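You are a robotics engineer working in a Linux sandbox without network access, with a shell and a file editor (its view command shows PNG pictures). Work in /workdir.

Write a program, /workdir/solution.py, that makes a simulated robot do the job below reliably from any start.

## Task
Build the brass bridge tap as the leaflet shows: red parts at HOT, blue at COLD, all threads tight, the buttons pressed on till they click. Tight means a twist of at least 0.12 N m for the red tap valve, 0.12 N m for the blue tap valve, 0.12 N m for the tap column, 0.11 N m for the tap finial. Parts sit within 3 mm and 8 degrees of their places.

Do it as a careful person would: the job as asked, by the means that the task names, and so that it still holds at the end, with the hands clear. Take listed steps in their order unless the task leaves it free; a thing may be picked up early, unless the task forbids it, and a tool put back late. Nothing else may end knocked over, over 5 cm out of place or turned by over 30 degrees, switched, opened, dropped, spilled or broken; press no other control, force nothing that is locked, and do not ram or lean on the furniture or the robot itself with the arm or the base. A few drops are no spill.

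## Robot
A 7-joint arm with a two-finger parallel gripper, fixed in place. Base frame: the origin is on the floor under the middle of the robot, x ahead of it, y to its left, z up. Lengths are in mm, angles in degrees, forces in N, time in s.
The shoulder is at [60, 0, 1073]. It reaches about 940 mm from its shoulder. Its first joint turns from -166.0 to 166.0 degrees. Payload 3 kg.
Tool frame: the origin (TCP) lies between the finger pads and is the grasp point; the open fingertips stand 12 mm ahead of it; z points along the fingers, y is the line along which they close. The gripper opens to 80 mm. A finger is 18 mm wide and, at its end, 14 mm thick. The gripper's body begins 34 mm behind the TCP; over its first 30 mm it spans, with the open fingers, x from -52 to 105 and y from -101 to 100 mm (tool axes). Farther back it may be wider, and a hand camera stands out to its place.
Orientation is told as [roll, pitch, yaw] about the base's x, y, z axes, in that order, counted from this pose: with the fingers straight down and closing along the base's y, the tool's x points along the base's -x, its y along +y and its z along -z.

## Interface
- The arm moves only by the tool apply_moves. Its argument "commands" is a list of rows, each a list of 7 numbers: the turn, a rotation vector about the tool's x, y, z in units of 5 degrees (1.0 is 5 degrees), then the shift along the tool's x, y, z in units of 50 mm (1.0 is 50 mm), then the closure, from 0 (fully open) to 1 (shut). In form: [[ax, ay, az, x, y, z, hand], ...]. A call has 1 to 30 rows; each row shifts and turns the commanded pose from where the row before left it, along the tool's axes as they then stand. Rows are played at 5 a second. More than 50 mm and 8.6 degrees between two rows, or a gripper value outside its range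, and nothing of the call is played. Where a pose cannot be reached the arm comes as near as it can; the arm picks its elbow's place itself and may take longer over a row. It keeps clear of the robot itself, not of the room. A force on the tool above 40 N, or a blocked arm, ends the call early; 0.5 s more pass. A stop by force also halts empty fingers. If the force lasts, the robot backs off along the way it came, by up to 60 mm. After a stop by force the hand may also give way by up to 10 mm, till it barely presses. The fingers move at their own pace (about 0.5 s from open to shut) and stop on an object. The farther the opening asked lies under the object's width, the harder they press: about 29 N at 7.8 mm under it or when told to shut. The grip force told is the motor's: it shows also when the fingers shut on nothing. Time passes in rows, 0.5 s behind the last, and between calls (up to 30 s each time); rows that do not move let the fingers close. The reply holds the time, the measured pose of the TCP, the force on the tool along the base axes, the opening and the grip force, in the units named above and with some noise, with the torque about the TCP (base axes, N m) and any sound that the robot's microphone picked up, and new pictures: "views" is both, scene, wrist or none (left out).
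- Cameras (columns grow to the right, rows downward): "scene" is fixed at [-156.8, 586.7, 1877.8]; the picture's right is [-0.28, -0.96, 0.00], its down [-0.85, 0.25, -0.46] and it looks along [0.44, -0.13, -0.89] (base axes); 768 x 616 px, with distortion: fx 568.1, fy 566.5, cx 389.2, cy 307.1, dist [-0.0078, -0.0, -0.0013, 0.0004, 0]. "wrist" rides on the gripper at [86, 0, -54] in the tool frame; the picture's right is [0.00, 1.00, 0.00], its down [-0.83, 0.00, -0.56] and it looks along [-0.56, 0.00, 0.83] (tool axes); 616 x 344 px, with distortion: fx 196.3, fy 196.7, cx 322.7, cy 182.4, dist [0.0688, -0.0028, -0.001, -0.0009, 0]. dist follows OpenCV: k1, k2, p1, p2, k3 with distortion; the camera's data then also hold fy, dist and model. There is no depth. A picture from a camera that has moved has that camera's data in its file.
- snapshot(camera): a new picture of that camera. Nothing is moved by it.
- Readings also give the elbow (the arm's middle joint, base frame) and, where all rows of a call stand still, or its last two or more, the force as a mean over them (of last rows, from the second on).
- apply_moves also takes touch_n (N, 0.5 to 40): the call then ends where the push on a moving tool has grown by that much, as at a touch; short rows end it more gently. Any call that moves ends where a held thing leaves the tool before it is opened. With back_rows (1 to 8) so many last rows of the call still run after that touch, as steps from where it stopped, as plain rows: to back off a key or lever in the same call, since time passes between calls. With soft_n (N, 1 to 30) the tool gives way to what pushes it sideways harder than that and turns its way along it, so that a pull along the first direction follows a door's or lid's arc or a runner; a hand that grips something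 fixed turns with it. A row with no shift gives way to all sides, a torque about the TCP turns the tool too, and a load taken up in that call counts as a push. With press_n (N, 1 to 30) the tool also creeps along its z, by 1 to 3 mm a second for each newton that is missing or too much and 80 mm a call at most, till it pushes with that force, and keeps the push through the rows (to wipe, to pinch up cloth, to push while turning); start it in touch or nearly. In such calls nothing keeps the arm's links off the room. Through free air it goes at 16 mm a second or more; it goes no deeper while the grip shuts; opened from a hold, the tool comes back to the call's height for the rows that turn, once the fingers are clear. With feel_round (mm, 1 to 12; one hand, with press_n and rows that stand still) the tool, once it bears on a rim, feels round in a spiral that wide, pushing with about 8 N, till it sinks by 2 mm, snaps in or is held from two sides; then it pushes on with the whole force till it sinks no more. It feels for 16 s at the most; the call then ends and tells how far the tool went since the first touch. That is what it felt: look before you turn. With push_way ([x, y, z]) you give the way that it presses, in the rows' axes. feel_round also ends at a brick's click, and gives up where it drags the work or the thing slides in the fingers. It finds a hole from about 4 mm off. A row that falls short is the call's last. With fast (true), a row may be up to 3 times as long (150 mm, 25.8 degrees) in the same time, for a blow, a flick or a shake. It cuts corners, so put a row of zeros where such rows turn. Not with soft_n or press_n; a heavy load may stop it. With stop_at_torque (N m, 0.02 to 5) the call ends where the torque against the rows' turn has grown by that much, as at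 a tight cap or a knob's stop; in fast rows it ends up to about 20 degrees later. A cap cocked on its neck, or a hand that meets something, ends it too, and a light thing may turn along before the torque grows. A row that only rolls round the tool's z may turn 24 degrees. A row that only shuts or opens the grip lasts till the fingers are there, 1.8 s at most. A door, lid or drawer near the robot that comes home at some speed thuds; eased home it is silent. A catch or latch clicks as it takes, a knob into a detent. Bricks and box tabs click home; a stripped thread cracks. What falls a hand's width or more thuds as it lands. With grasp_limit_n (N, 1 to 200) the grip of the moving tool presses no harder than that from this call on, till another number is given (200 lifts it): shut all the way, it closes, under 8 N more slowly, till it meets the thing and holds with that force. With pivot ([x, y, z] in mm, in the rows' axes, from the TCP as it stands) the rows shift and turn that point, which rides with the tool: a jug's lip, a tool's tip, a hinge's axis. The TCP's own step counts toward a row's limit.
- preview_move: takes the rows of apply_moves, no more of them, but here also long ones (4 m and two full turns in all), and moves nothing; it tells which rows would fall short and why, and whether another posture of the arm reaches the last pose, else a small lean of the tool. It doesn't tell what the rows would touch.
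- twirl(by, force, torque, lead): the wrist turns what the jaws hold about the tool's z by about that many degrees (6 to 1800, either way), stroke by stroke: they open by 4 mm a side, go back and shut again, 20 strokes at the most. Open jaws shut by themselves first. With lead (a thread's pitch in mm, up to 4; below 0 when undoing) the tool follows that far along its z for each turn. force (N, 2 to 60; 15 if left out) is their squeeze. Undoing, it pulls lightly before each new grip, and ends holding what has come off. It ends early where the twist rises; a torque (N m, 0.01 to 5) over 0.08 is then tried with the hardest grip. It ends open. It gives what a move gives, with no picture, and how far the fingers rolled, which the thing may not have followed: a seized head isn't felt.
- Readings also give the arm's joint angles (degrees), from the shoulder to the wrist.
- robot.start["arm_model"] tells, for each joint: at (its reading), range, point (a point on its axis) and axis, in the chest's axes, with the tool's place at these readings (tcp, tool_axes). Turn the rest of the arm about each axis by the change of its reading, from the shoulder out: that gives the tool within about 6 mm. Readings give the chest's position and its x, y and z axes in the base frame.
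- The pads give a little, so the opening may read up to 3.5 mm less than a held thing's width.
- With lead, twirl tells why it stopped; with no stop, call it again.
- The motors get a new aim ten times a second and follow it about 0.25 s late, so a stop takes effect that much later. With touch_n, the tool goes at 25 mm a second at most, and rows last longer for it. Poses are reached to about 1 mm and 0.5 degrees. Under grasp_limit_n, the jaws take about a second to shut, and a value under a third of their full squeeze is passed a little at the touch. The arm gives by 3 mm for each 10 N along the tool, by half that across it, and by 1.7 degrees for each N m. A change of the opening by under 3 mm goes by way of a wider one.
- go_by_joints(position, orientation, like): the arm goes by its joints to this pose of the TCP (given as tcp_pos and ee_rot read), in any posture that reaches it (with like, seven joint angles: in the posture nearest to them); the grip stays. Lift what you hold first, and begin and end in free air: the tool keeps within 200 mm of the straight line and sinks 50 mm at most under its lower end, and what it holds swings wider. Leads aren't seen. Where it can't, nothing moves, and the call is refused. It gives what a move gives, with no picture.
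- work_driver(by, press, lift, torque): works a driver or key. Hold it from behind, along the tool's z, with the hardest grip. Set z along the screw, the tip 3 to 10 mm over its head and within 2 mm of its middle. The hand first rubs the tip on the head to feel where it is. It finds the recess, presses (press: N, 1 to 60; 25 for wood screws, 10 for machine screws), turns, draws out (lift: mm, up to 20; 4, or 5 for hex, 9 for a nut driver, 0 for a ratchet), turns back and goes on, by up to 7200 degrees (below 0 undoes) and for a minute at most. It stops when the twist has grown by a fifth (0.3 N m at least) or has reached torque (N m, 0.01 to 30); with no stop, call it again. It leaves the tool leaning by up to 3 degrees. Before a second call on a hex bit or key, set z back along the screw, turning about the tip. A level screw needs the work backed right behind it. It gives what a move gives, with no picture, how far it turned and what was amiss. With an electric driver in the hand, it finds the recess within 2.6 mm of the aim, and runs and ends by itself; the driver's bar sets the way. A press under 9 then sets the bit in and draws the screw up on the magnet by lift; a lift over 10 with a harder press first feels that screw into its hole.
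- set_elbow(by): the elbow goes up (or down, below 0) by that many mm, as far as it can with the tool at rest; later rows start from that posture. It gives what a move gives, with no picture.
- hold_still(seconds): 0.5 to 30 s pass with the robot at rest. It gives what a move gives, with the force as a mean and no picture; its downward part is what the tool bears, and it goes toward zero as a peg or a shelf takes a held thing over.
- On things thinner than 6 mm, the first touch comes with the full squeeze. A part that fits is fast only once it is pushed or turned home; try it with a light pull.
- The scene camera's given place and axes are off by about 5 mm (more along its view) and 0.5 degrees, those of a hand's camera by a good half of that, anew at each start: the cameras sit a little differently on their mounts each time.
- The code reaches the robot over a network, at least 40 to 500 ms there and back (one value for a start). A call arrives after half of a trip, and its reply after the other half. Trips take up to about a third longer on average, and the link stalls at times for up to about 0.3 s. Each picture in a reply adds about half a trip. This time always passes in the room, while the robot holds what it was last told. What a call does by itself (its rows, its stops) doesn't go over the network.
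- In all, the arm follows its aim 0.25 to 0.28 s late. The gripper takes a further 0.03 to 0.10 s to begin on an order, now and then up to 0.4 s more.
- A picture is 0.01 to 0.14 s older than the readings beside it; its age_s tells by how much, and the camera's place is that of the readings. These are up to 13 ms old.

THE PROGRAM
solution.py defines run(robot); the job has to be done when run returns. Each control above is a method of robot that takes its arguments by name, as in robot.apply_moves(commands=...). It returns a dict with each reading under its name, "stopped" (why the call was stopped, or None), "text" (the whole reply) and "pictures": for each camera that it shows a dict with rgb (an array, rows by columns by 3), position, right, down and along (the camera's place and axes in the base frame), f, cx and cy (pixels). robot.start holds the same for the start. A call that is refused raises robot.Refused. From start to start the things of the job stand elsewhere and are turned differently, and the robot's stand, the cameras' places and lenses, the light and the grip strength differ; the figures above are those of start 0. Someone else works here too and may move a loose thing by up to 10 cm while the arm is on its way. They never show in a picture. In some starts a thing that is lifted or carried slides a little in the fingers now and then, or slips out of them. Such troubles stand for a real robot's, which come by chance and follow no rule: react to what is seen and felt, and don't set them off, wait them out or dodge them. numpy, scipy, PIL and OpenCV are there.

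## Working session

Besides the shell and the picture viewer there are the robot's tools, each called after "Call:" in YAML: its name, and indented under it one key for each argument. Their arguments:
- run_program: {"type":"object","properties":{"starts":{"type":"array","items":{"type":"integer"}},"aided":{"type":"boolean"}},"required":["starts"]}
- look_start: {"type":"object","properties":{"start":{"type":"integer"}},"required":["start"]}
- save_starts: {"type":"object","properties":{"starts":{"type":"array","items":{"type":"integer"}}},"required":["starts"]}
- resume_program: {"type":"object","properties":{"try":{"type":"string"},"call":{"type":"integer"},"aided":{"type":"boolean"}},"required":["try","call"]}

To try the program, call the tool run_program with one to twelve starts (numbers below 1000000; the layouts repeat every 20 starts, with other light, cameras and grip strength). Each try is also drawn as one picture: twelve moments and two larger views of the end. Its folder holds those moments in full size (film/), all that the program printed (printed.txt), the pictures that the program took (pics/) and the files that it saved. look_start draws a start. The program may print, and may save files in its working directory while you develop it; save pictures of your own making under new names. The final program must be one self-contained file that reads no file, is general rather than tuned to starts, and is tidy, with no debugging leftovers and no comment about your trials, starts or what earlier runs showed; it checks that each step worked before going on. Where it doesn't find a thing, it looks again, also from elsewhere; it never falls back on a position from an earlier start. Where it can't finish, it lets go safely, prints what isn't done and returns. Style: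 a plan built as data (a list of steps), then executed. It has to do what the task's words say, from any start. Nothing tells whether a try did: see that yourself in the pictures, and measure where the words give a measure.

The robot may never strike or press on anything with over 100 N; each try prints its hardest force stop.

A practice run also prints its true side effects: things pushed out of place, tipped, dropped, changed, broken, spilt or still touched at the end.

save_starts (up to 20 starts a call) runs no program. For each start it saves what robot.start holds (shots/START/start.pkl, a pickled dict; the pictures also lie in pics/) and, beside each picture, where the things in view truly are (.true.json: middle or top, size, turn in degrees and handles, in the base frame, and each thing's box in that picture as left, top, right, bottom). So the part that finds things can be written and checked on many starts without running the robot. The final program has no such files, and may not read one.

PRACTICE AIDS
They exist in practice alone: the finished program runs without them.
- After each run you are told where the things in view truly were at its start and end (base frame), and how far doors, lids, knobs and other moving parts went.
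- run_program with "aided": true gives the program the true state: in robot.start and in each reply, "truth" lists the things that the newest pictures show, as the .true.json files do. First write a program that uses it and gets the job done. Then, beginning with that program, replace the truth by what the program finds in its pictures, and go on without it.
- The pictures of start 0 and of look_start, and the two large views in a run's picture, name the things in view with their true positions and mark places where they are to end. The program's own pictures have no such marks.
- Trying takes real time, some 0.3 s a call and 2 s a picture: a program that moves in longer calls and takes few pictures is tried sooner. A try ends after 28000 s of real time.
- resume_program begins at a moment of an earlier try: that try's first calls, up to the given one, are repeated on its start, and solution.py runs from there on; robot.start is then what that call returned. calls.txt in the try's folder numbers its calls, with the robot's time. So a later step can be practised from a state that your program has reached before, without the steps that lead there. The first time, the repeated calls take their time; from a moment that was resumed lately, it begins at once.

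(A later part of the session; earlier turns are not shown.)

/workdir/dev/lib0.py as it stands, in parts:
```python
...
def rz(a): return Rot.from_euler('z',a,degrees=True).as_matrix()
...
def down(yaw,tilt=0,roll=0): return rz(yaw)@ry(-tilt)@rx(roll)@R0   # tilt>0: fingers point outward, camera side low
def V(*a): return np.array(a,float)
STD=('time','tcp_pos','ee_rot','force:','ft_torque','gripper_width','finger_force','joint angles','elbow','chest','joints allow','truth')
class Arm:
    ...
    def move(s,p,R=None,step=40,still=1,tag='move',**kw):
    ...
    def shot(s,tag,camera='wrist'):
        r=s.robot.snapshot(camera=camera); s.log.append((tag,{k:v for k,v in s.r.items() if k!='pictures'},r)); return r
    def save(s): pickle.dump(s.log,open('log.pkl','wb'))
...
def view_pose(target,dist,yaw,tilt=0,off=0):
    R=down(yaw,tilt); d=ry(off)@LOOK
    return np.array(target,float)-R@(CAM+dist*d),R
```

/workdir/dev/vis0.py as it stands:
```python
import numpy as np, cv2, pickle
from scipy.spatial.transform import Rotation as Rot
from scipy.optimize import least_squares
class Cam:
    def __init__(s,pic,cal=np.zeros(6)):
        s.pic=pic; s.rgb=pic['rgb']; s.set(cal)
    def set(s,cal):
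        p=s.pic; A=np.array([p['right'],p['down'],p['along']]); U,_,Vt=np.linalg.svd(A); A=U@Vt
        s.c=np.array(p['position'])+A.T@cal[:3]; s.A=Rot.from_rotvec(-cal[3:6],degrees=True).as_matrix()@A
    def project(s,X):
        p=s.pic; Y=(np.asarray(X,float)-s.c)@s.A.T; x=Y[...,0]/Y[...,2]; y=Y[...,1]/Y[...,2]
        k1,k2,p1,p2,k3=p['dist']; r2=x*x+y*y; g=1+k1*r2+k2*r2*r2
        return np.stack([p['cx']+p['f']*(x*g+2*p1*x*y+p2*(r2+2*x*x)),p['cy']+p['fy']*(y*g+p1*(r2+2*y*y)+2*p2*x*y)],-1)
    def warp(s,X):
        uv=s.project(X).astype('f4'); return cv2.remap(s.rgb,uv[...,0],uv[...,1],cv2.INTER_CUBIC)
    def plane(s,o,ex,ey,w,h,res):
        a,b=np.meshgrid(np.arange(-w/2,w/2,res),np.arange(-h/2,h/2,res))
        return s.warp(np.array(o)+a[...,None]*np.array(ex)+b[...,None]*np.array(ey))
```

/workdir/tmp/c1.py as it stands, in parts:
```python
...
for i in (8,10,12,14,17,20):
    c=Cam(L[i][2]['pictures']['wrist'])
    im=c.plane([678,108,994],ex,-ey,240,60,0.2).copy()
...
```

View /workdir/tmp/a.png

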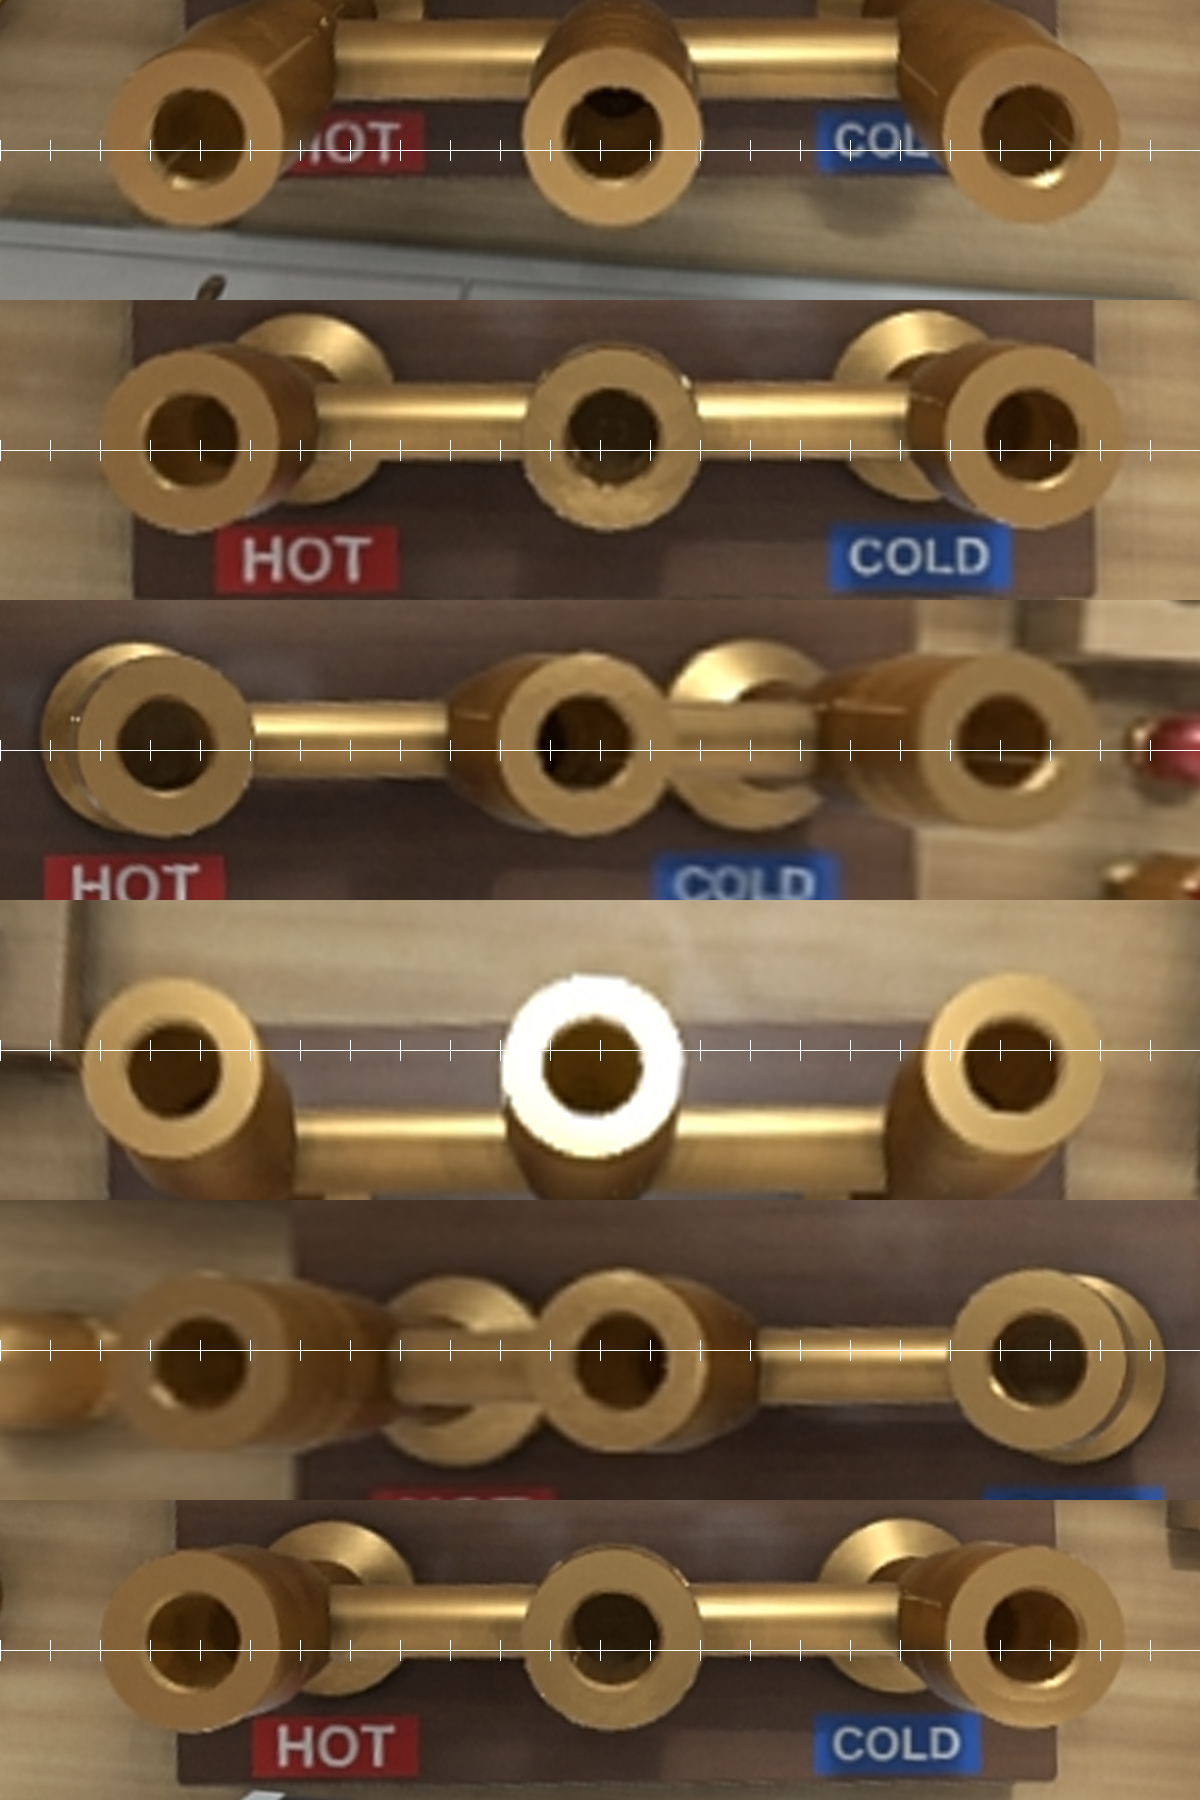

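```bash
cd /workdir; sed -i "s/'joints allow','truth')/'joints allow','truth','mean force')/" dev/lib0.py; cat >> dev/lib0.py <<'EOF'
def which(robot):
    for i in range(20):
        s=pickle.load(open(f'/workdir/shots/{i}/start.pkl','rb'))
        if np.linalg.norm(np.array(s['tcp_pos'])-robot.start['tcp_pos'])<3: return i
def things(i): return json.load(open(f'/workdir/shots/{i}/pics/000_scene.true.json'))['things']
EOF
cat > solution.py <<'EOF'
import sys; sys.path.insert(0,'/workdir/dev')
from lib0 import *
def run(robot):
    a=Arm(robot); a.verbose=False
    k=which(robot); th=things(k)
    B=V(*th[0]['centre']); B[2]=994
    az=np.degrees(np.arctan2(B[1],B[0]-60))
    for yaw,tilt,dist in ((0,0,170),(60,-20,200),(130,0,200),(-70,0,200),(0,-25,170)):
        a.move(*view_pose(B,dist,az+yaw,tilt),still=2); a.shot('body')
    want={18:[1,2,3,7,8,12,13,14,15],13:None,15:None,6:None,12:None,5:None}[k]
    if want is None: want=[i for i,t in enumerate(th) if t['tilt']>60]
    if k==18:
        a.move(V(620,108,1100),down(0,25)); a.move(V(640,108,985),down(0,25),still=2); a.shot('bodyside')
    for i in want:
        t=th[i]; c=V(*t['centre']); foot,top=t['foot_top_z']
        az=np.degrees(np.arctan2(c[1],c[0]-60))
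        views=[(0,20,V(12,0,0),max(top-8,foot+26)),(0,-25,V(45,0,0),top+22),(80,-10,V(15,0,0),top+25),(-80,-10,V(15,0,0),top+25)]
        if t['name']=='tap column': views=[(0,30,V(-15,0,0),top-15),(0,30,V(-30,0,0),top-50),(0,0,V(0,0,0),top+20),(80,-10,V(15,0,0),top+25)]
        if t['name']=='swan spout': views=[(0,20,V(-20,0,0),top+5),(0,-25,V(45,0,0),top+22),(90,0,V(-40,0,0),top+25),(-80,-10,V(15,0,0),top+25)]
        for dy,tilt,off,z in views:
            R=down(az+dy,tilt); p=V(*c[:2],z)+rz(az+dy)@off
            a.move(V(*a.aim[0][:2],1075),still=0); a.move(V(*p[:2],1075),R,still=0)
            a.move(p,R,still=2); a.shot(f'{i}')
    a.save()
EOF
```

```text
(no output)
```

Call:
run_program:
  starts: [18,13,15,6,12,5]

```text
start 18: the program ran to its end; ended at 268 s after 157 calls; force stops 2, the hardest at 41 N; side effects: none; picture: runs/004_start18/film.png
truly, at the start (base frame, mm): bridge tap body middle [678.0, 108.0, 949.0], turned 94.0 degrees; valve seat middle [533.0, 160.0, 910.0], turned 84.0 degrees; valve cover middle [521.0, -344.0, 917.0], turned -2.0 degrees; cross handle middle [478.0, 65.0, 912.0], turned -123.0 degrees; valve seat middle [685.0, 415.0, 910.0], turned -177.0 degrees; valve cover middle [694.0, -121.0, 917.0], turned -150.0 degrees; cross handle middle [461.0, -233.0, 924.0], turned -18.0 degrees; spout seal middle [454.0, -97.0, 920.0], turned -148.0 degrees; swan spout middle [606.0, -162.0, 948.0], turned 1.0 degrees; spout seal middle [442.0, -166.0, 920.0], turned 112.0 degrees; red tap valve middle [709.0, 335.0, 933.0], turned -18.0 degrees; red tap button middle [665.0, 342.0, 912.0], turned -12.0 degrees; blue tap valve middle [449.0, 506.0, 933.0], turned -90.0 degrees; blue tap button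 middle [587.0, 363.0, 930.0], turned 87.0 degrees; tap column middle [522.0, 502.0, 968.0], turned 125.0 degrees; tap finial middle [514.0, 232.0, 921.0], turned -78.0 degrees
truly, at the end (base frame, mm): bridge tap body middle [678.0, 108.0, 949.0], turned 94.0 degrees; valve seat middle [533.0, 160.0, 910.0], turned 84.0 degrees; valve cover middle [521.0, -344.0, 917.0], turned -2.0 degrees; cross handle middle [478.0, 65.0, 912.0], turned -123.0 degrees; valve cover middle [694.0, -121.0, 917.0], turned -150.0 degrees; cross handle middle [461.0, -233.0, 924.0], turned -18.0 degrees; spout seal middle [454.0, -97.0, 920.0], turned -148.0 degrees; swan spout middle [606.0, -162.0, 948.0], turned 1.0 degrees; spout seal middle [442.0, -166.0, 920.0], turned 112.0 degrees; red tap valve middle [709.0, 335.0, 933.0], turned -18.0 degrees; red tap button middle [665.0, 342.0, 912.0], turned -12.0 degrees; blue tap valve middle [449.0, 506.0, 933.0], turned -90.0 degrees; blue tap button middle [590.0, 367.0, 930.0], turned 87.0 degrees; tap column middle [522.0, 502.0, 968.0], turned 125.0 degrees; tap finial middle [514.0, 232.0, 921.0], turned -78.0 degrees; parts block middle [553.0, 374.0, 913.0], turned -89.0 degrees
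 0.01, -0.01] w=80.0 g=0.1 | stops so far: 1, the hardest at 40 N
move t=238.4 p=[511.2, 513.6, 1054.7] rot=[-2.4, 9.7, 126.8] err=[-1.7, -0.3, -2.3] F=[0.7, 0.6, -0.5] T=[0.04, -0.02, -0.01] w=80.0 g=0.1 | stops so far: 1, the hardest at 40 N
move t=239.8 p=[510.4, 513.3, 1073.7] rot=[-2.4, 9.7, 126.8] err=[-2.5, -0.6, -1.3] F=[-0.7, -0.3, -0.6] T=[-0.04, 0.02, 0.05] w=80.0 g=0.0 | stops so far: 1, the hardest at 40 N
move t=243.3 p=[520.9, 235.2, 1068.9] rot=[1.0, -22.4, 26.7] err=[-3.8, -2.3, -6.1] F=[-0.7, -0.3, -0.9] T=[-0.01, -0.01, -0.02] w=80.0 g=0.0 | stops so far: 1, the hardest at 40 N
move t=246.2 p=[530.1, 246.0, 928.4] rot=[3.4, -23.7, 26.3] err=[5.4, 8.5, -2.6] F=[0.2, 0.0, 5.4] T=[0.27, 0.06, -0.02] w=80.0 g=0.0 | stops so far: 2, the hardest at 41 N | stopped in row 6: the force on the tool passed its limit at 41 N (the readings are from after the stop); the commanded pose is now the measured one
move t=248.5 p=[529.1, 248.1, 1075.8] rot=[2.4, -23.4, 26.4] err=[-1.0, 2.1, 0.8] F=[-0.2, -0.3, 0.1] T=[0.03, 0.01, -0.01] w=80.0 g=0.1 | stops so far: 2, the hardest at 41 N
move t=250.8 p=[553.1, 252.4, 1077.8] rot=[-1.0, 24.9, 26.2] err=[-1.0, -0.1, 2.8] F=[0.6, 1.1, -0.1] T=[-0.08, 0.03, -0.01] w=80.0 g=0.0 | stops so far: 2, the hardest at 41 N
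move t=252.6 p=[552.4, 253.5, 962.7] rot=[-1.0, 25.0, 26.3] err=[-1.7, 1.0, 1.7] F=[0.1, -0.6, -1.6] T=[-0.04, 0.04, 0.03] w=80.0 g=0.1 | stops so far: 2, the hardest at 41 N
move t=254.4 p=[553.2, 255.5, 1075.6] rot=[-0.9, 24.9, 26.3] err=[-0.9, 3.0, 0.6] F=[-0.1, -0.7, -0.3] T=[0.0, -0.01, 0.0] w=80.0 g=0.0 | stops so far: 2, the hardest at 41 N
move t=257.4 p=[507.1, 249.0, 1076.0] rot=[0.0, 10.8, 107.0] err=[-2.5, 2.7, 1.0] F=[-0.3, 0.5, -0.7] T=[-0.06, 0.0, 0.04] w=80.0 g=0.0 | stops so far: 2, the hardest at 41 N
move t=259.2 p=[508.7, 247.3, 965.5] rot=[0.1, 10.7, 106.9] err=[-0.9, 1.0, 1.5] F=[-0.8, -0.2, -0.3] T=[0.0, 0.01, -0.01] w=80.0 g=0.0 | stops so far: 2, the hardest at 41 N
move t=261.1 p=[508.8, 248.1, 1076.7] rot=[0.1, 10.6, 106.9] err=[-0.8, 1.8, 1.7] F=[0.4, 0.1, 0.5] T=[0.02, 0.01, 0.01] w=80.0 g=0.0 | stops so far: 2, the hardest at 41 N
move t=265.9 p=[521.0, 221.1, 1076.7] rot=[-0.3, 9.1, -53.4] err=[-2.0, 1.1, 1.7] F=[0.4, -0.1, 0.6] T=[0.02, -0.02, 0.0] w=80.0 g=0.2 | stops so far: 2, the hardest at 41 N
move t=267.7 p=[521.2, 220.6, 966.8] rot=[-0.4, 9.3, -53.2] err=[-1.8, 0.6, 2.8] F=[0.2, 0.4, -1.1] T=[0.01, 0.0, -0.01] w=80.0 g=0.0 | stops so far: 2, the hardest at 41 N

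start 13: the program ran to its end; ended at 28 s after 26 calls; force stops 0; side effects: none; picture: runs/004_start13/film.png
truly, at the start (base frame, mm): bridge tap body middle [650.0, 120.0, 949.0], turned -90.0 degrees; valve seat middle [561.0, 223.0, 910.0], turned 98.0 degrees; valve cover middle [510.0, 104.0, 917.0], turned -111.0 degrees; cross handle middle [523.0, -347.0, 912.0], turned 169.0 degrees; valve seat middle [725.0, 316.0, 910.0], turned -107.0 degrees; valve cover middle [763.0, -164.0, 917.0], turned 99.0 degrees; cross handle middle [673.0, -326.0, 912.0], turned 139.0 degrees; spout seal middle [486.0, -218.0, 908.0], turned 114.0 degrees; swan spout middle [752.0, 139.0, 929.0], turned -173.0 degrees; spout seal middle [739.0, -71.0, 908.0], turned -130.0 degrees; red tap valve middle [523.0, 47.0, 933.0], turned 133.0 degrees; red tap button middle [695.0, 421.0, 930.0], turned -52.0 degrees; blue tap valve middle [616.0, 512.0, 933.0], turned 64.0 degrees; blue tap button middle [611.0, 456.0, 912.0], turned -74.0 degrees; tap column middle [509.0, 187.0, 968.0], turned -104.0 degrees; tap finial middle [749.0, 397.0, 921.0], turned 83.0 degrees
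truly, at the end (base frame, mm): bridge tap body middle [650.0, 120.0, 949.0], turned -90.0 degrees; valve seat middle [561.0, 223.0, 910.0], turned 98.0 degrees; valve cover middle [510.0, 104.0, 917.0], turned -111.0 degrees; cross handle middle [523.0, -347.0, 912.0], turned 169.0 degrees; valve cover middle [763.0, -164.0, 917.0], turned 99.0 degrees; cross handle middle [673.0, -326.0, 912.0], turned 139.0 degrees; spout seal middle [486.0, -218.0, 908.0], turned 114.0 degrees; swan spout middle [752.0, 139.0, 929.0], turned -173.0 degrees; spout seal middle [739.0, -71.0, 908.0], turned -130.0 degrees; red tap valve middle [523.0, 47.0, 933.0], turned 133.0 degrees; red tap button middle [695.0, 421.0, 930.0], turned -52.0 degrees; blue tap valve middle [616.0, 512.0, 933.0], turned 64.0 degrees; blue tap button middle [611.0, 456.0, 912.0], turned -74.0 degrees; tap column middle [509.0, 187.0, 968.0], turned -104.0 degrees; leaflet middle [913.0, 128.0, 1037.0], turned -89.0 degrees; parts block middle [607.0, 368.0, 913.0], turned -90.0 degrees
5.0] rot=[-0.2, 0.0, -95.8] err=[-34.3, 6.9, 28.2] F=[0.1, 0.4, 0.7] T=[0.01, 0.01, -0.01] w=80.0 g=0.0 | out of reach, approached as far as the arm can: row 1 (row 1: joint 7 at its end (1 is at the shoulder); short by 3.0 mm and 8.0 degrees)
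move t=18.5 p=[643.8, 132.4, 1075.3] rot=[-0.2, 0.0, -95.8] err=[-130.9, 299.1, 0.3] F=[0.3, 0.8, 0.3] T=[0.0, 0.03, 0.01] w=80.0 g=0.1 | out of reach, approached as far as the arm can: row 1 (row 1: joint 7 at its end (1 is at the shoulder); short by 30.0 mm and 8.0 degrees)
move t=19.4 p=[643.8, 132.4, 1075.3] rot=[-0.2, 0.0, -95.8] err=[-130.9, 299.1, 145.3] F=[0.3, 0.5, -0.4] T=[0.02, -0.02, -0.02] w=80.0 g=0.0 | out of reach, approached as far as the arm can: row 1 (row 1: joint 7 at its end (1 is at the shoulder); short by 34.0 mm and 8.0 degrees)
move t=21.2 p=[643.8, 132.6, 1075.4] rot=[-0.1, 0.0, -95.8] err=[-163.0, 306.8, 0.4] F=[0.1, 0.9, -0.5] T=[0.03, 0.01, -0.02] w=80.0 g=0.0 | out of reach, approached as far as the arm can: row 1 (row 1: joint 7 at its end (1 is at the shoulder); short by 30.0 mm and 8.0 degrees)
move t=22.1 p=[643.8, 132.6, 1075.4] rot=[-0.1, 0.0, -95.8] err=[-163.0, 306.8, 122.4] F=[0.0, 0.6, 1.7] T=[0.01, -0.02, -0.03] w=80.0 g=0.0 | out of reach, approached as far as the arm can: row 1 (row 1: joint 7 at its end (1 is at the shoulder); short by 33.0 mm and 8.0 degrees)
move t=24.0 p=[643.8, 131.8, 1075.3] rot=[-0.2, 0.0, -95.8] err=[-125.1, 282.0, 0.3] F=[0.6, 0.7, -0.1] T=[-0.02, 0.0, 0.02] w=80.0 g=0.1 | out of reach, approached as far as the arm can: row 1 (row 1: joint 7 at its end (1 is at the shoulder); short by 15.0 mm and 8.0 degrees)
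move t=24.8 p=[643.8, 131.8, 1075.4] rot=[-0.2, 0.0, -95.8] err=[-125.1, 282.0, 119.4] F=[0.2, -0.1, -0.1] T=[0.04, 0.03, -0.01] w=80.0 g=0.0 | out of reach, approached as far as the arm can: row 1 (row 1: joint 7 at its end (1 is at the shoulder); short by 16.0 mm and 8.0 degrees)
move t=26.7 p=[644.5, 128.4, 1073.2] rot=[-0.1, 0.1, -95.8] err=[-117.7, 307.4, -1.8] F=[0.4, -0.3, -0.6] T=[-0.01, -0.02, -0.02] w=80.0 g=0.1 | out of reach, approached as far as the arm can: row 1 (row 1: joint 2, 7 at its end (1 is at the shoulder); short by 34.0 mm and 1.0 degrees)
move t=27.6 p=[644.7, 126.4, 1073.5] rot=[-0.2, -0.1, -95.8] err=[-117.5, 305.4, 117.5] F=[0.7, -0.5, 0.4] T=[-0.03, -0.01, -0.01] w=80.0 g=0.0 | out of reach, approached as far as the arm can: row 1 (row 1: joint 7 at its end (1 is at the shoulder); short by 38.0 mm and 1.0 degrees)

start 15: the program ran to its end; ended at 42 s after 26 calls; force stops 0; side effects: none; picture: runs/004_start15/film.png
truly, at the start (base frame, mm): bridge tap body middle [375.0, 474.0, 949.0], turned -45.0 degrees; valve seat middle [163.0, 559.0, 928.0], turned -42.0 degrees; valve cover middle [542.0, 401.0, 923.0], turned -62.0 degrees; cross handle middle [523.0, 493.0, 912.0], turned -106.0 degrees; valve seat middle [76.0, 700.0, 910.0], turned -136.0 degrees; valve cover middle [350.0, 364.0, 917.0], turned 88.0 degrees; cross handle middle [480.0, 200.0, 924.0], turned -69.0 degrees; spout seal middle [533.0, 120.0, 920.0], turned -2.0 degrees; swan spout middle [695.0, 319.0, 929.0], turned 56.0 degrees; spout seal middle [714.0, 123.0, 908.0], turned 40.0 degrees; red tap valve middle [297.0, 653.0, 933.0], turned 122.0 degrees; red tap button middle [109.0, 708.0, 912.0], turned -35.0 degrees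; blue tap valve middle [389.0, 623.0, 933.0], turned 102.0 degrees; blue tap button middle [140.0, 608.0, 930.0], turned 70.0 degrees; tap column middle [230.0, 826.0, 968.0], turned 48.0 degrees; tap finial middle [261.0, 438.0, 921.0], turned 30.0 degrees
truly, at the end (base frame, mm): bridge tap body middle [375.0, 474.0, 949.0], turned -45.0 degrees; valve seat middle [163.0, 559.0, 928.0], turned -42.0 degrees; valve cover middle [542.0, 401.0, 923.0], turned -62.0 degrees; cross handle middle [523.0, 493.0, 912.0], turned -106.0 degrees; valve seat middle [76.0, 700.0, 910.0], turned -136.0 degrees; valve cover middle [350.0, 364.0, 917.0], turned 88.0 degrees; cross handle middle [480.0, 200.0, 924.0], turned -69.0 degrees; spout seal middle [533.0, 120.0, 920.0], turned -2.0 degrees; swan spout middle [695.0, 319.0, 929.0], turned 56.0 degrees; spout seal middle [714.0, 123.0, 908.0], turned 40.0 degrees; red tap valve middle [297.0, 653.0, 933.0], turned 122.0 degrees; red tap button middle [109.0, 708.0, 912.0], turned -35.0 degrees; blue tap valve middle [389.0, 623.0, 933.0], turned 102.0 degrees; blue tap button middle [140.0, 608.0, 930.0], turned 70.0 degrees; tap column middle [230.0, 826.0, 968.0], turned 48.0 degrees; tap finial middle [261.0, 438.0, 921.0], turned 30.0 degrees
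move t=16.6 p=[360.6, 478.6, 1105.9] rot=[0.3, 0.3, -47.1] err=[10.9, -1.5, -0.1] F=[-0.8, 0.1, 0.4] T=[0.03, 0.0, 0.0] w=80.1 g=0.0 | out of reach, approached as far as the arm can: row 17 (row 17: joint 2, 7 at its end (1 is at the shoulder); short by 1.0 mm and 3.0 degrees)
move t=18.1 p=[360.5, 479.4, 1105.0] rot=[0.1, 0.0, -47.1] err=[-30.3, -18.3, 28.2] F=[0.0, 0.0, 0.1] T=[0.01, 0.02, -0.06] w=80.1 g=0.2 | out of reach, approached as far as the arm can: row 1 (row 1: joint 2, 7 at its end (1 is at the shoulder); short by 3.0 mm and 8.0 degrees)
move t=20.4 p=[360.4, 478.5, 1074.1] rot=[0.1, 0.0, -47.1] err=[250.6, -241.5, -0.9] F=[0.0, -0.2, -0.3] T=[-0.01, 0.0, -0.02] w=80.1 g=0.1 | out of reach, approached as far as the arm can: row 1 (row 1: joint 2, 7 at its end (1 is at the shoulder); short by 21.0 mm and 8.0 degrees)
move t=21.4 p=[360.4, 478.4, 1074.1] rot=[0.1, 0.0, -47.1] err=[250.6, -241.6, 144.1] F=[-0.3, 0.3, -0.5] T=[0.01, -0.04, 0.0] w=80.1 g=0.0 | out of reach, approached as far as the arm can: row 1 (row 1: joint 2, 7 at its end (1 is at the shoulder); short by 22.0 mm and 8.0 degrees)
move t=23.9 p=[359.6, 478.5, 1075.6] rot=[-0.3, 0.3, -47.2] err=[247.5, -274.4, 0.6] F=[0.7, 0.6, 0.8] T=[-0.01, 0.01, 0.0] w=80.1 g=0.0 | out of reach, approached as far as the arm can: row 1 (row 1: joint 2, 7 at its end (1 is at the shoulder); short by 22.0 mm and 8.0 degrees)
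move t=24.9 p=[359.5, 478.5, 1075.7] rot=[-0.3, 0.3, -47.1] err=[247.4, -274.4, 133.7] F=[0.0, 0.1, -0.1] T=[0.03, 0.03, 0.0] w=80.1 g=0.0 | out of reach, approached as far as the arm can: row 1 (row 1: joint 2, 7 at its end (1 is at the shoulder); short by 23.0 mm and 8.0 degrees)

start 6: the program ran to its end; ended at 35 s after 26 calls; force stops 0; side effects: bt body is still touched; picture: runs/004_start6/film.png
truly, at the start (base frame, mm): bridge tap body middle [414.0, 584.0, 949.0], turned -64.0 degrees; valve seat middle [283.0, 643.0, 910.0], turned 135.0 degrees; valve cover middle [317.0, 384.0, 917.0], turned 96.0 degrees; cross handle middle [363.0, 279.0, 912.0], turned 94.0 degrees; valve seat middle [86.0, 581.0, 910.0], turned -160.0 degrees; valve cover middle [657.0, 394.0, 917.0], turned 30.0 degrees; cross handle middle [542.0, 153.0, 924.0], turned -3.0 degrees; spout seal middle [701.0, 159.0, 908.0], turned -108.0 degrees; swan spout middle [578.0, 350.0, 948.0], turned 47.0 degrees; spout seal middle [513.0, 258.0, 920.0], turned -144.0 degrees; red tap valve middle [340.0, 468.0, 933.0], turned 167.0 degrees; red tap button middle [129.0, 849.0, 912.0], turned -178.0 degrees; blue tap valve middle [268.0, 763.0, 933.0], turned -71.0 degrees; blue tap button middle [100.0, 793.0, 912.0], turned 148.0 degrees; tap column middle [115.0, 539.0, 968.0], turned -167.0 degrees; tap finial middle [270.0, 474.0, 921.0], turned -77.0 degrees
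truly, at the end (base frame, mm): bridge tap body middle [414.0, 584.0, 949.0], turned -64.0 degrees; valve seat middle [283.0, 643.0, 910.0], turned 135.0 degrees; valve cover middle [317.0, 384.0, 917.0], turned 96.0 degrees; cross handle middle [363.0, 279.0, 912.0], turned 94.0 degrees; valve seat middle [86.0, 581.0, 910.0], turned -160.0 degrees; cross handle middle [542.0, 153.0, 924.0], turned -3.0 degrees; swan spout middle [578.0, 350.0, 948.0], turned 47.0 degrees; spout seal middle [513.0, 258.0, 920.0], turned -144.0 degrees; red tap valve middle [340.0, 468.0, 933.0], turned 167.0 degrees; red tap button middle [129.0, 849.0, 912.0], turned -178.0 degrees; blue tap valve middle [268.0, 763.0, 933.0], turned -71.0 degrees; blue tap button middle [100.0, 793.0, 912.0], turned 148.0 degrees; tap column middle [115.0, 539.0, 968.0], turned -167.0 degrees; tap finial middle [270.0, 474.0, 921.0], turned -77.0 degrees; parts block middle [163.0, 686.0, 913.0], turned -45.0 degrees; leaflet middle [515.0, 780.0, 1037.0], turned -45.0 degrees
move t=13.2 p=[404.5, 588.8, 1105.5] rot=[0.1, 0.1, -58.8] err=[16.0, -0.3, -0.5] F=[0.6, -0.5, -0.1] T=[-0.06, -0.03, -0.01] w=80.0 g=0.0 | out of reach, approached as far as the arm can: row 16 (row 16: joint 7 at its end (1 is at the shoulder); short by 2.0 mm and 7.0 degrees)
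move t=14.2 p=[404.4, 589.0, 1105.7] rot=[0.1, 0.0, -58.8] err=[-24.4, -19.3, 28.9] F=[0.5, -0.5, -0.1] T=[0.03, 0.02, -0.01] w=80.0 g=0.1 | out of reach, approached as far as the arm can: row 1 (row 1: joint 7 at its end (1 is at the shoulder); short by 2.0 mm and 8.0 degrees)
move t=15.9 p=[404.8, 588.7, 1074.5] rot=[0.0, 0.0, -58.1] err=[117.9, -65.6, -0.5] F=[0.0, -1.0, 0.4] T=[0.0, -0.05, -0.03] w=80.0 g=0.1 | out of reach, approached as far as the arm can: row 1 (row 1: joint 7 at its end (1 is at the shoulder); short by 8.0 mm and 7.0 degrees)
move t=16.7 p=[404.9, 588.6, 1074.5] rot=[0.0, 0.0, -58.1] err=[118.0, -65.7, 144.5] F=[0.8, -0.4, 0.5] T=[0.02, -0.06, -0.02] w=80.0 g=0.0 | out of reach, approached as far as the arm can: row 1 (row 1: joint 7 at its end (1 is at the shoulder); short by 12.0 mm and 8.0 degrees)
move t=18.6 p=[405.3, 589.4, 1074.5] rot=[0.0, 0.0, -58.1] err=[107.6, -96.1, -0.5] F=[-0.1, 0.5, -0.7] T=[0.0, -0.07, 0.01] w=80.0 g=0.0 | out of reach, approached as far as the arm can: row 1 (row 1: joint 7 at its end (1 is at the shoulder); short by 10.0 mm and 8.0 degrees)
move t=19.4 p=[405.3, 589.4, 1074.5] rot=[0.0, 0.0, -58.1] err=[107.6, -96.1, 136.5] F=[-0.6, 0.2, -0.4] T=[-0.02, 0.01, 0.02] w=80.0 g=0.0 | out of reach, approached as far as the arm can: row 1 (row 1: joint 7 at its end (1 is at the shoulder); short by 12.0 mm and 8.0 degrees)

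start 12: the program ran to its end; ended at 39 s after 26 calls; force stops 0; side effects: none; picture: runs/004_start12/film.png
truly, at the start (base frame, mm): bridge tap body middle [299.0, 537.0, 949.0], turned -42.0 degrees; valve seat middle [83.0, 509.0, 910.0], turned -159.0 degrees; valve cover middle [374.0, 272.0, 929.0], turned -166.0 degrees; cross handle middle [469.0, 221.0, 924.0], turned -48.0 degrees; valve seat middle [11.0, 614.0, 910.0], turned 37.0 degrees; valve cover middle [228.0, 424.0, 917.0], turned 59.0 degrees; cross handle middle [587.0, 204.0, 912.0], turned 22.0 degrees; spout seal middle [284.0, 381.0, 908.0], turned 100.0 degrees; swan spout middle [495.0, 359.0, 948.0], turned 47.0 degrees; spout seal middle [470.0, 538.0, 908.0], turned -25.0 degrees; red tap valve middle [144.0, 549.0, 933.0], turned 16.0 degrees; red tap button middle [66.0, 795.0, 912.0], turned -39.0 degrees; blue tap valve middle [395.0, 620.0, 933.0], turned 163.0 degrees; blue tap button middle [40.0, 762.0, 912.0], turned 104.0 degrees; tap column middle [-56.0, 801.0, 968.0], turned -47.0 degrees; tap finial middle [235.0, 729.0, 914.0], turned 94.0 degrees
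truly, at the end (base frame, mm): bridge tap body middle [299.0, 537.0, 949.0], turned -42.0 degrees; valve seat middle [83.0, 509.0, 910.0], turned -159.0 degrees; valve cover middle [374.0, 272.0, 929.0], turned -166.0 degrees; valve seat middle [11.0, 614.0, 910.0], turned 37.0 degrees; valve cover middle [228.0, 424.0, 917.0], turned 59.0 degrees; spout seal middle [284.0, 381.0, 908.0], turned 100.0 degrees; swan spout middle [495.0, 359.0, 948.0], turned 47.0 degrees; spout seal middle [470.0, 538.0, 908.0], turned -25.0 degrees; red tap valve middle [144.0, 549.0, 933.0], turned 16.0 degrees; red tap button middle [66.0, 795.0, 912.0], turned -39.0 degrees; blue tap valve middle [395.0, 620.0, 933.0], turned 163.0 degrees; blue tap button middle [40.0, 762.0, 912.0], turned 104.0 degrees; tap column middle [-56.0, 801.0, 968.0], turned -47.0 degrees; tap finial middle [235.0, 729.0, 914.0], turned 94.0 degrees; parts block middle [92.0, 686.0, 913.0], turned -45.0 degrees; leaflet middle [469.0, 751.0, 1037.0], turned -43.0 degrees
move t=15.5 p=[283.3, 540.2, 1105.9] rot=[0.0, 0.0, -39.8] err=[10.2, 1.4, -0.1] F=[-0.5, -1.0, -0.1] T=[0.01, 0.04, 0.02] w=80.0 g=0.0 | out of reach, approached as far as the arm can: row 17 (row 17: joint 7 at its end (1 is at the shoulder); short by 2.0 mm and 5.0 degrees)
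move t=17.6 p=[284.1, 539.9, 1106.0] rot=[0.0, 0.0, -39.3] err=[-26.5, -23.1, 29.2] F=[-0.9, -0.4, -0.2] T=[0.04, -0.04, 0.01] w=80.0 g=0.1 | out of reach, approached as far as the arm can: row 1 (row 1: joint 2, 7 at its end (1 is at the shoulder); short by 4.0 mm and 7.0 degrees)
move t=20.0 p=[283.2, 540.1, 1074.3] rot=[0.0, 0.0, -39.3] err=[45.4, -200.6, -0.7] F=[0.1, 0.1, 0.0] T=[0.01, 0.02, 0.0] w=80.0 g=0.0 | out of reach, approached as far as the arm can: row 1 (row 1: joint 7 at its end (1 is at the shoulder); short by 14.0 mm and 8.0 degrees)
move t=21.0 p=[283.2, 540.1, 1074.3] rot=[0.0, 0.0, -39.3] err=[45.4, -200.6, 148.3] F=[0.3, -0.3, 0.6] T=[0.02, 0.01, 0.01] w=80.0 g=0.0 | out of reach, approached as far as the arm can: row 1 (row 1: joint 7 at its end (1 is at the shoulder); short by 17.0 mm and 8.0 degrees)
move t=23.2 p=[284.1, 540.1, 1075.5] rot=[0.0, 0.0, -39.3] err=[38.6, -232.7, 0.5] F=[-0.1, -1.1, -0.1] T=[-0.02, 0.03, 0.0] w=80.0 g=0.1 | out of reach, approached as far as the arm can: row 1 (row 1: joint 7 at its end (1 is at the shoulder); short by 16.0 mm and 8.0 degrees)
move t=24.2 p=[284.1, 540.1, 1075.4] rot=[0.0, 0.0, -39.3] err=[38.6, -232.7, 119.4] F=[0.0, 0.9, -0.8] T=[0.01, -0.03, -0.01] w=80.0 g=0.1 | out of reach, approached as far as the arm can: row 1 (row 1: joint 7 at its end (1 is at the shoulder); short by 19.0 mm and 8.0 degrees)
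move t=36.3 p=[226.6, 731.9, 1074.4] rot=[0.3, 9.9, 132.3] err=[-23.4, 3.8, -0.6] F=[0.3, -0.2, -0.7] T=[0.03, 0.02, 0.02] w=80.0 g=0.1 | out of reach, approached as far as the arm can: row 4 (row 4: the arm is stretched; short by 2.0 mm and 8.0 degrees)
move t=38.5 p=[229.8, 728.6, 1057.4] rot=[-0.1, 9.7, 112.7] err=[-20.2, 0.5, 98.4] F=[0.2, 0.2, -0.1] T=[0.01, -0.02, -0.04] w=80.0 g=0.0 | out of reach, approached as far as the arm can: row 3 (row 3: the arm is stretched; short by 4.0 mm and 4.0 degrees)

start 5: the program ran to its end; ended at 40 s after 26 calls; force stops 1, the hardest at 40 N; side effects: bt body is still touched; picture: runs/004_start5/film.png
truly, at the start (base frame, mm): bridge tap body middle [584.0, 184.0, 949.0], turned -39.0 degrees; valve seat middle [239.0, 322.0, 910.0], turned -53.0 degrees; valve cover middle [511.0, -33.0, 917.0], turned -134.0 degrees; cross handle middle [708.0, -18.0, 924.0], turned -126.0 degrees; valve seat middle [412.0, 346.0, 928.0], turned 70.0 degrees; valve cover middle [793.0, -263.0, 917.0], turned 34.0 degrees; cross handle middle [705.0, -228.0, 916.0], turned 56.0 degrees; spout seal middle [392.0, 82.0, 908.0], turned 156.0 degrees; swan spout middle [823.0, 34.0, 929.0], turned 27.0 degrees; spout seal middle [786.0, -171.0, 920.0], turned -124.0 degrees; red tap valve middle [442.0, 121.0, 933.0], turned 125.0 degrees; red tap button middle [450.0, 289.0, 914.0], turned -134.0 degrees; blue tap valve middle [395.0, 496.0, 933.0], turned -169.0 degrees; blue tap button middle [316.0, 298.0, 930.0], turned 78.0 degrees; tap column middle [354.0, 180.0, 968.0], turned -5.0 degrees; tap finial middle [200.0, 351.0, 921.0], turned -114.0 degrees
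truly, at the end (base frame, mm): bridge tap body middle [584.0, 184.0, 949.0], turned -39.0 degrees; valve seat middle [239.0, 322.0, 910.0], turned -53.0 degrees; valve cover middle [511.0, -33.0, 917.0], turned -134.0 degrees; cross handle middle [708.0, -18.0, 924.0], turned -126.0 degrees; valve seat middle [412.0, 346.0, 928.0], turned 70.0 degrees; valve cover middle [793.0, -263.0, 917.0], turned 34.0 degrees; cross handle middle [705.0, -228.0, 916.0], turned 56.0 degrees; spout seal middle [392.0, 82.0, 908.0], turned 156.0 degrees; swan spout middle [823.0, 34.0, 929.0], turned 27.0 degrees; spout seal middle [786.0, -171.0, 920.0], turned -124.0 degrees; red tap valve middle [442.0, 121.0, 933.0], turned 125.0 degrees; red tap button middle [450.0, 289.0, 914.0], turned -134.0 degrees; blue tap button middle [316.0, 298.0, 930.0], turned 78.0 degrees; tap column middle [354.0, 180.0, 968.0], turned -5.0 degrees; tap finial middle [200.0, 351.0, 921.0], turned -114.0 degrees; parts block middle [339.0, 297.0, 913.0], turned -45.0 degrees
move t=15.3 p=[575.3, 198.2, 1105.7] rot=[-0.1, 0.0, -82.5] err=[7.8, -5.9, -0.3] F=[0.5, 0.1, -0.5] T=[-0.02, 0.05, 0.0] w=80.1 g=0.0 | out of reach, approached as far as the arm can: row 18 (row 18: joint 2, 7 at its end (1 is at the shoulder); short by 2.0 mm and 8.0 degrees)
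move t=16.4 p=[574.3, 197.0, 1105.9] rot=[-0.2, 0.4, -82.5] err=[-36.6, 3.6, 29.1] F=[0.3, 0.0, 0.1] T=[-0.01, 0.0, 0.0] w=80.1 g=0.1 | out of reach, approached as far as the arm can: row 1 (row 1: joint 2, 7 at its end (1 is at the shoulder); short by 3.0 mm and 7.0 degrees)
move t=20.0 p=[575.6, 196.3, 1076.7] rot=[-0.7, 0.8, -83.0] err=[116.0, -99.8, 1.7] F=[0.7, 0.3, 0.6] T=[0.0, -0.02, -0.01] w=80.1 g=0.0 | out of reach, approached as far as the arm can: row 1 (row 1: joint 2, 7 at its end (1 is at the shoulder); short by 10.0 mm and 8.0 degrees)
move t=20.9 p=[575.6, 196.5, 1076.6] rot=[-0.7, 0.8, -83.0] err=[116.0, -99.6, 149.6] F=[-0.5, 0.3, 0.3] T=[0.03, 0.0, 0.0] w=80.1 g=0.1 | out of reach, approached as far as the arm can: row 1 (row 1: joint 2, 7 at its end (1 is at the shoulder); short by 13.0 mm and 8.0 degrees)
move t=22.9 p=[575.9, 196.4, 1074.4] rot=[-0.8, 0.8, -83.0] err=[89.7, -119.4, -0.6] F=[0.1, -0.9, 0.2] T=[0.04, 0.02, -0.01] w=80.1 g=0.1 | out of reach, approached as far as the arm can: row 1 (row 1: joint 2, 7 at its end (1 is at the shoulder); short by 9.0 mm and 8.0 degrees)
move t=23.9 p=[575.9, 196.4, 1074.4] rot=[-0.8, 0.8, -83.0] err=[89.7, -119.4, 124.4] F=[-0.4, -0.4, -0.5] T=[-0.02, -0.03, 0.0] w=80.1 g=0.1 | out of reach, approached as far as the arm can: row 1 (row 1: joint 2, 7 at its end (1 is at the shoulder); short by 13.0 mm and 8.0 degrees)
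move t=40.1 p=[461.4, 276.7, 958.0] rot=[0.0, 9.4, -43.4] err=[0.5, -2.0, 5.0] F=[1.9, -0.4, 0.8] T=[-0.07, -0.05, 0.06] w=80.1 g=0.1 | stops so far: 1, the hardest at 40 N | stopped in row 6: the force on the tool passed its limit at 40 N (the readings are from after the stop); the commanded pose is now the measured one
```

```bash
ls /workdir/runs
```

```text
002_start0
003_start18
004_start12
004_start13
004_start15
004_start18
004_start5
004_start6
```

```bash
cd /workdir; cat > tmp/c2.py <<'EOF'
import sys; sys.path.insert(0,'dev')
from vis0 import *
import json
L=pickle.load(open('runs/004_start18/log.pkl','rb'))
th=json.load(open('shots/18/pics/000_scene.true.json'))['things']
out=[]
for j,(tag,r,s) in enumerate(L):
    if not tag.isdigit(): continue
    t=th[int(tag)]; c=Cam(s['pictures']['wrist']); o=np.array(t['centre'])
    if (j-6)%4>1: continue
    d=o-c.c; d/=np.linalg.norm(d); ex=np.cross(d,[0,0,1]); ex/=np.linalg.norm(ex); ey=np.cross(d,ex)
    w=max(t['size'])*1.25+8
    im=c.plane(o,ex,ey,w,w,w/310)[:300,:300].copy()
    cv2.putText(im,f'{j}',(2,14),0,0.5,(255,255,255))
    out.append(im)
cv2.imwrite('tmp/a.png',np.vstack([np.hstack(out[k*6:k*6+6]) for k in range(3)])[:,:,::-1])
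EOF
python3 tmp/c2.py; grep -h stopped runs/004_start18/printed.txt | cut -c1-200
```

```text
move t=172.6 p=[481.7, 537.5, 1044.6] rot=[-0.9, 23.2, 51.7] err=[5.3, -4.2, 60.6] F=[0.2, 0.4, 1.9] T=[-0.08, -0.12, 0.07] w=80.0 g=0.1 | stops so far: 1, the hardest at 40 N | stopped in row 3: the 
move t=246.2 p=[530.1, 246.0, 928.4] rot=[3.4, -23.7, 26.3] err=[5.4, 8.5, -2.6] F=[0.2, 0.0, 5.4] T=[0.27, 0.06, -0.02] w=80.0 g=0.0 | stops so far: 2, the hardest at 41 N | stopped in row 6: the for
```

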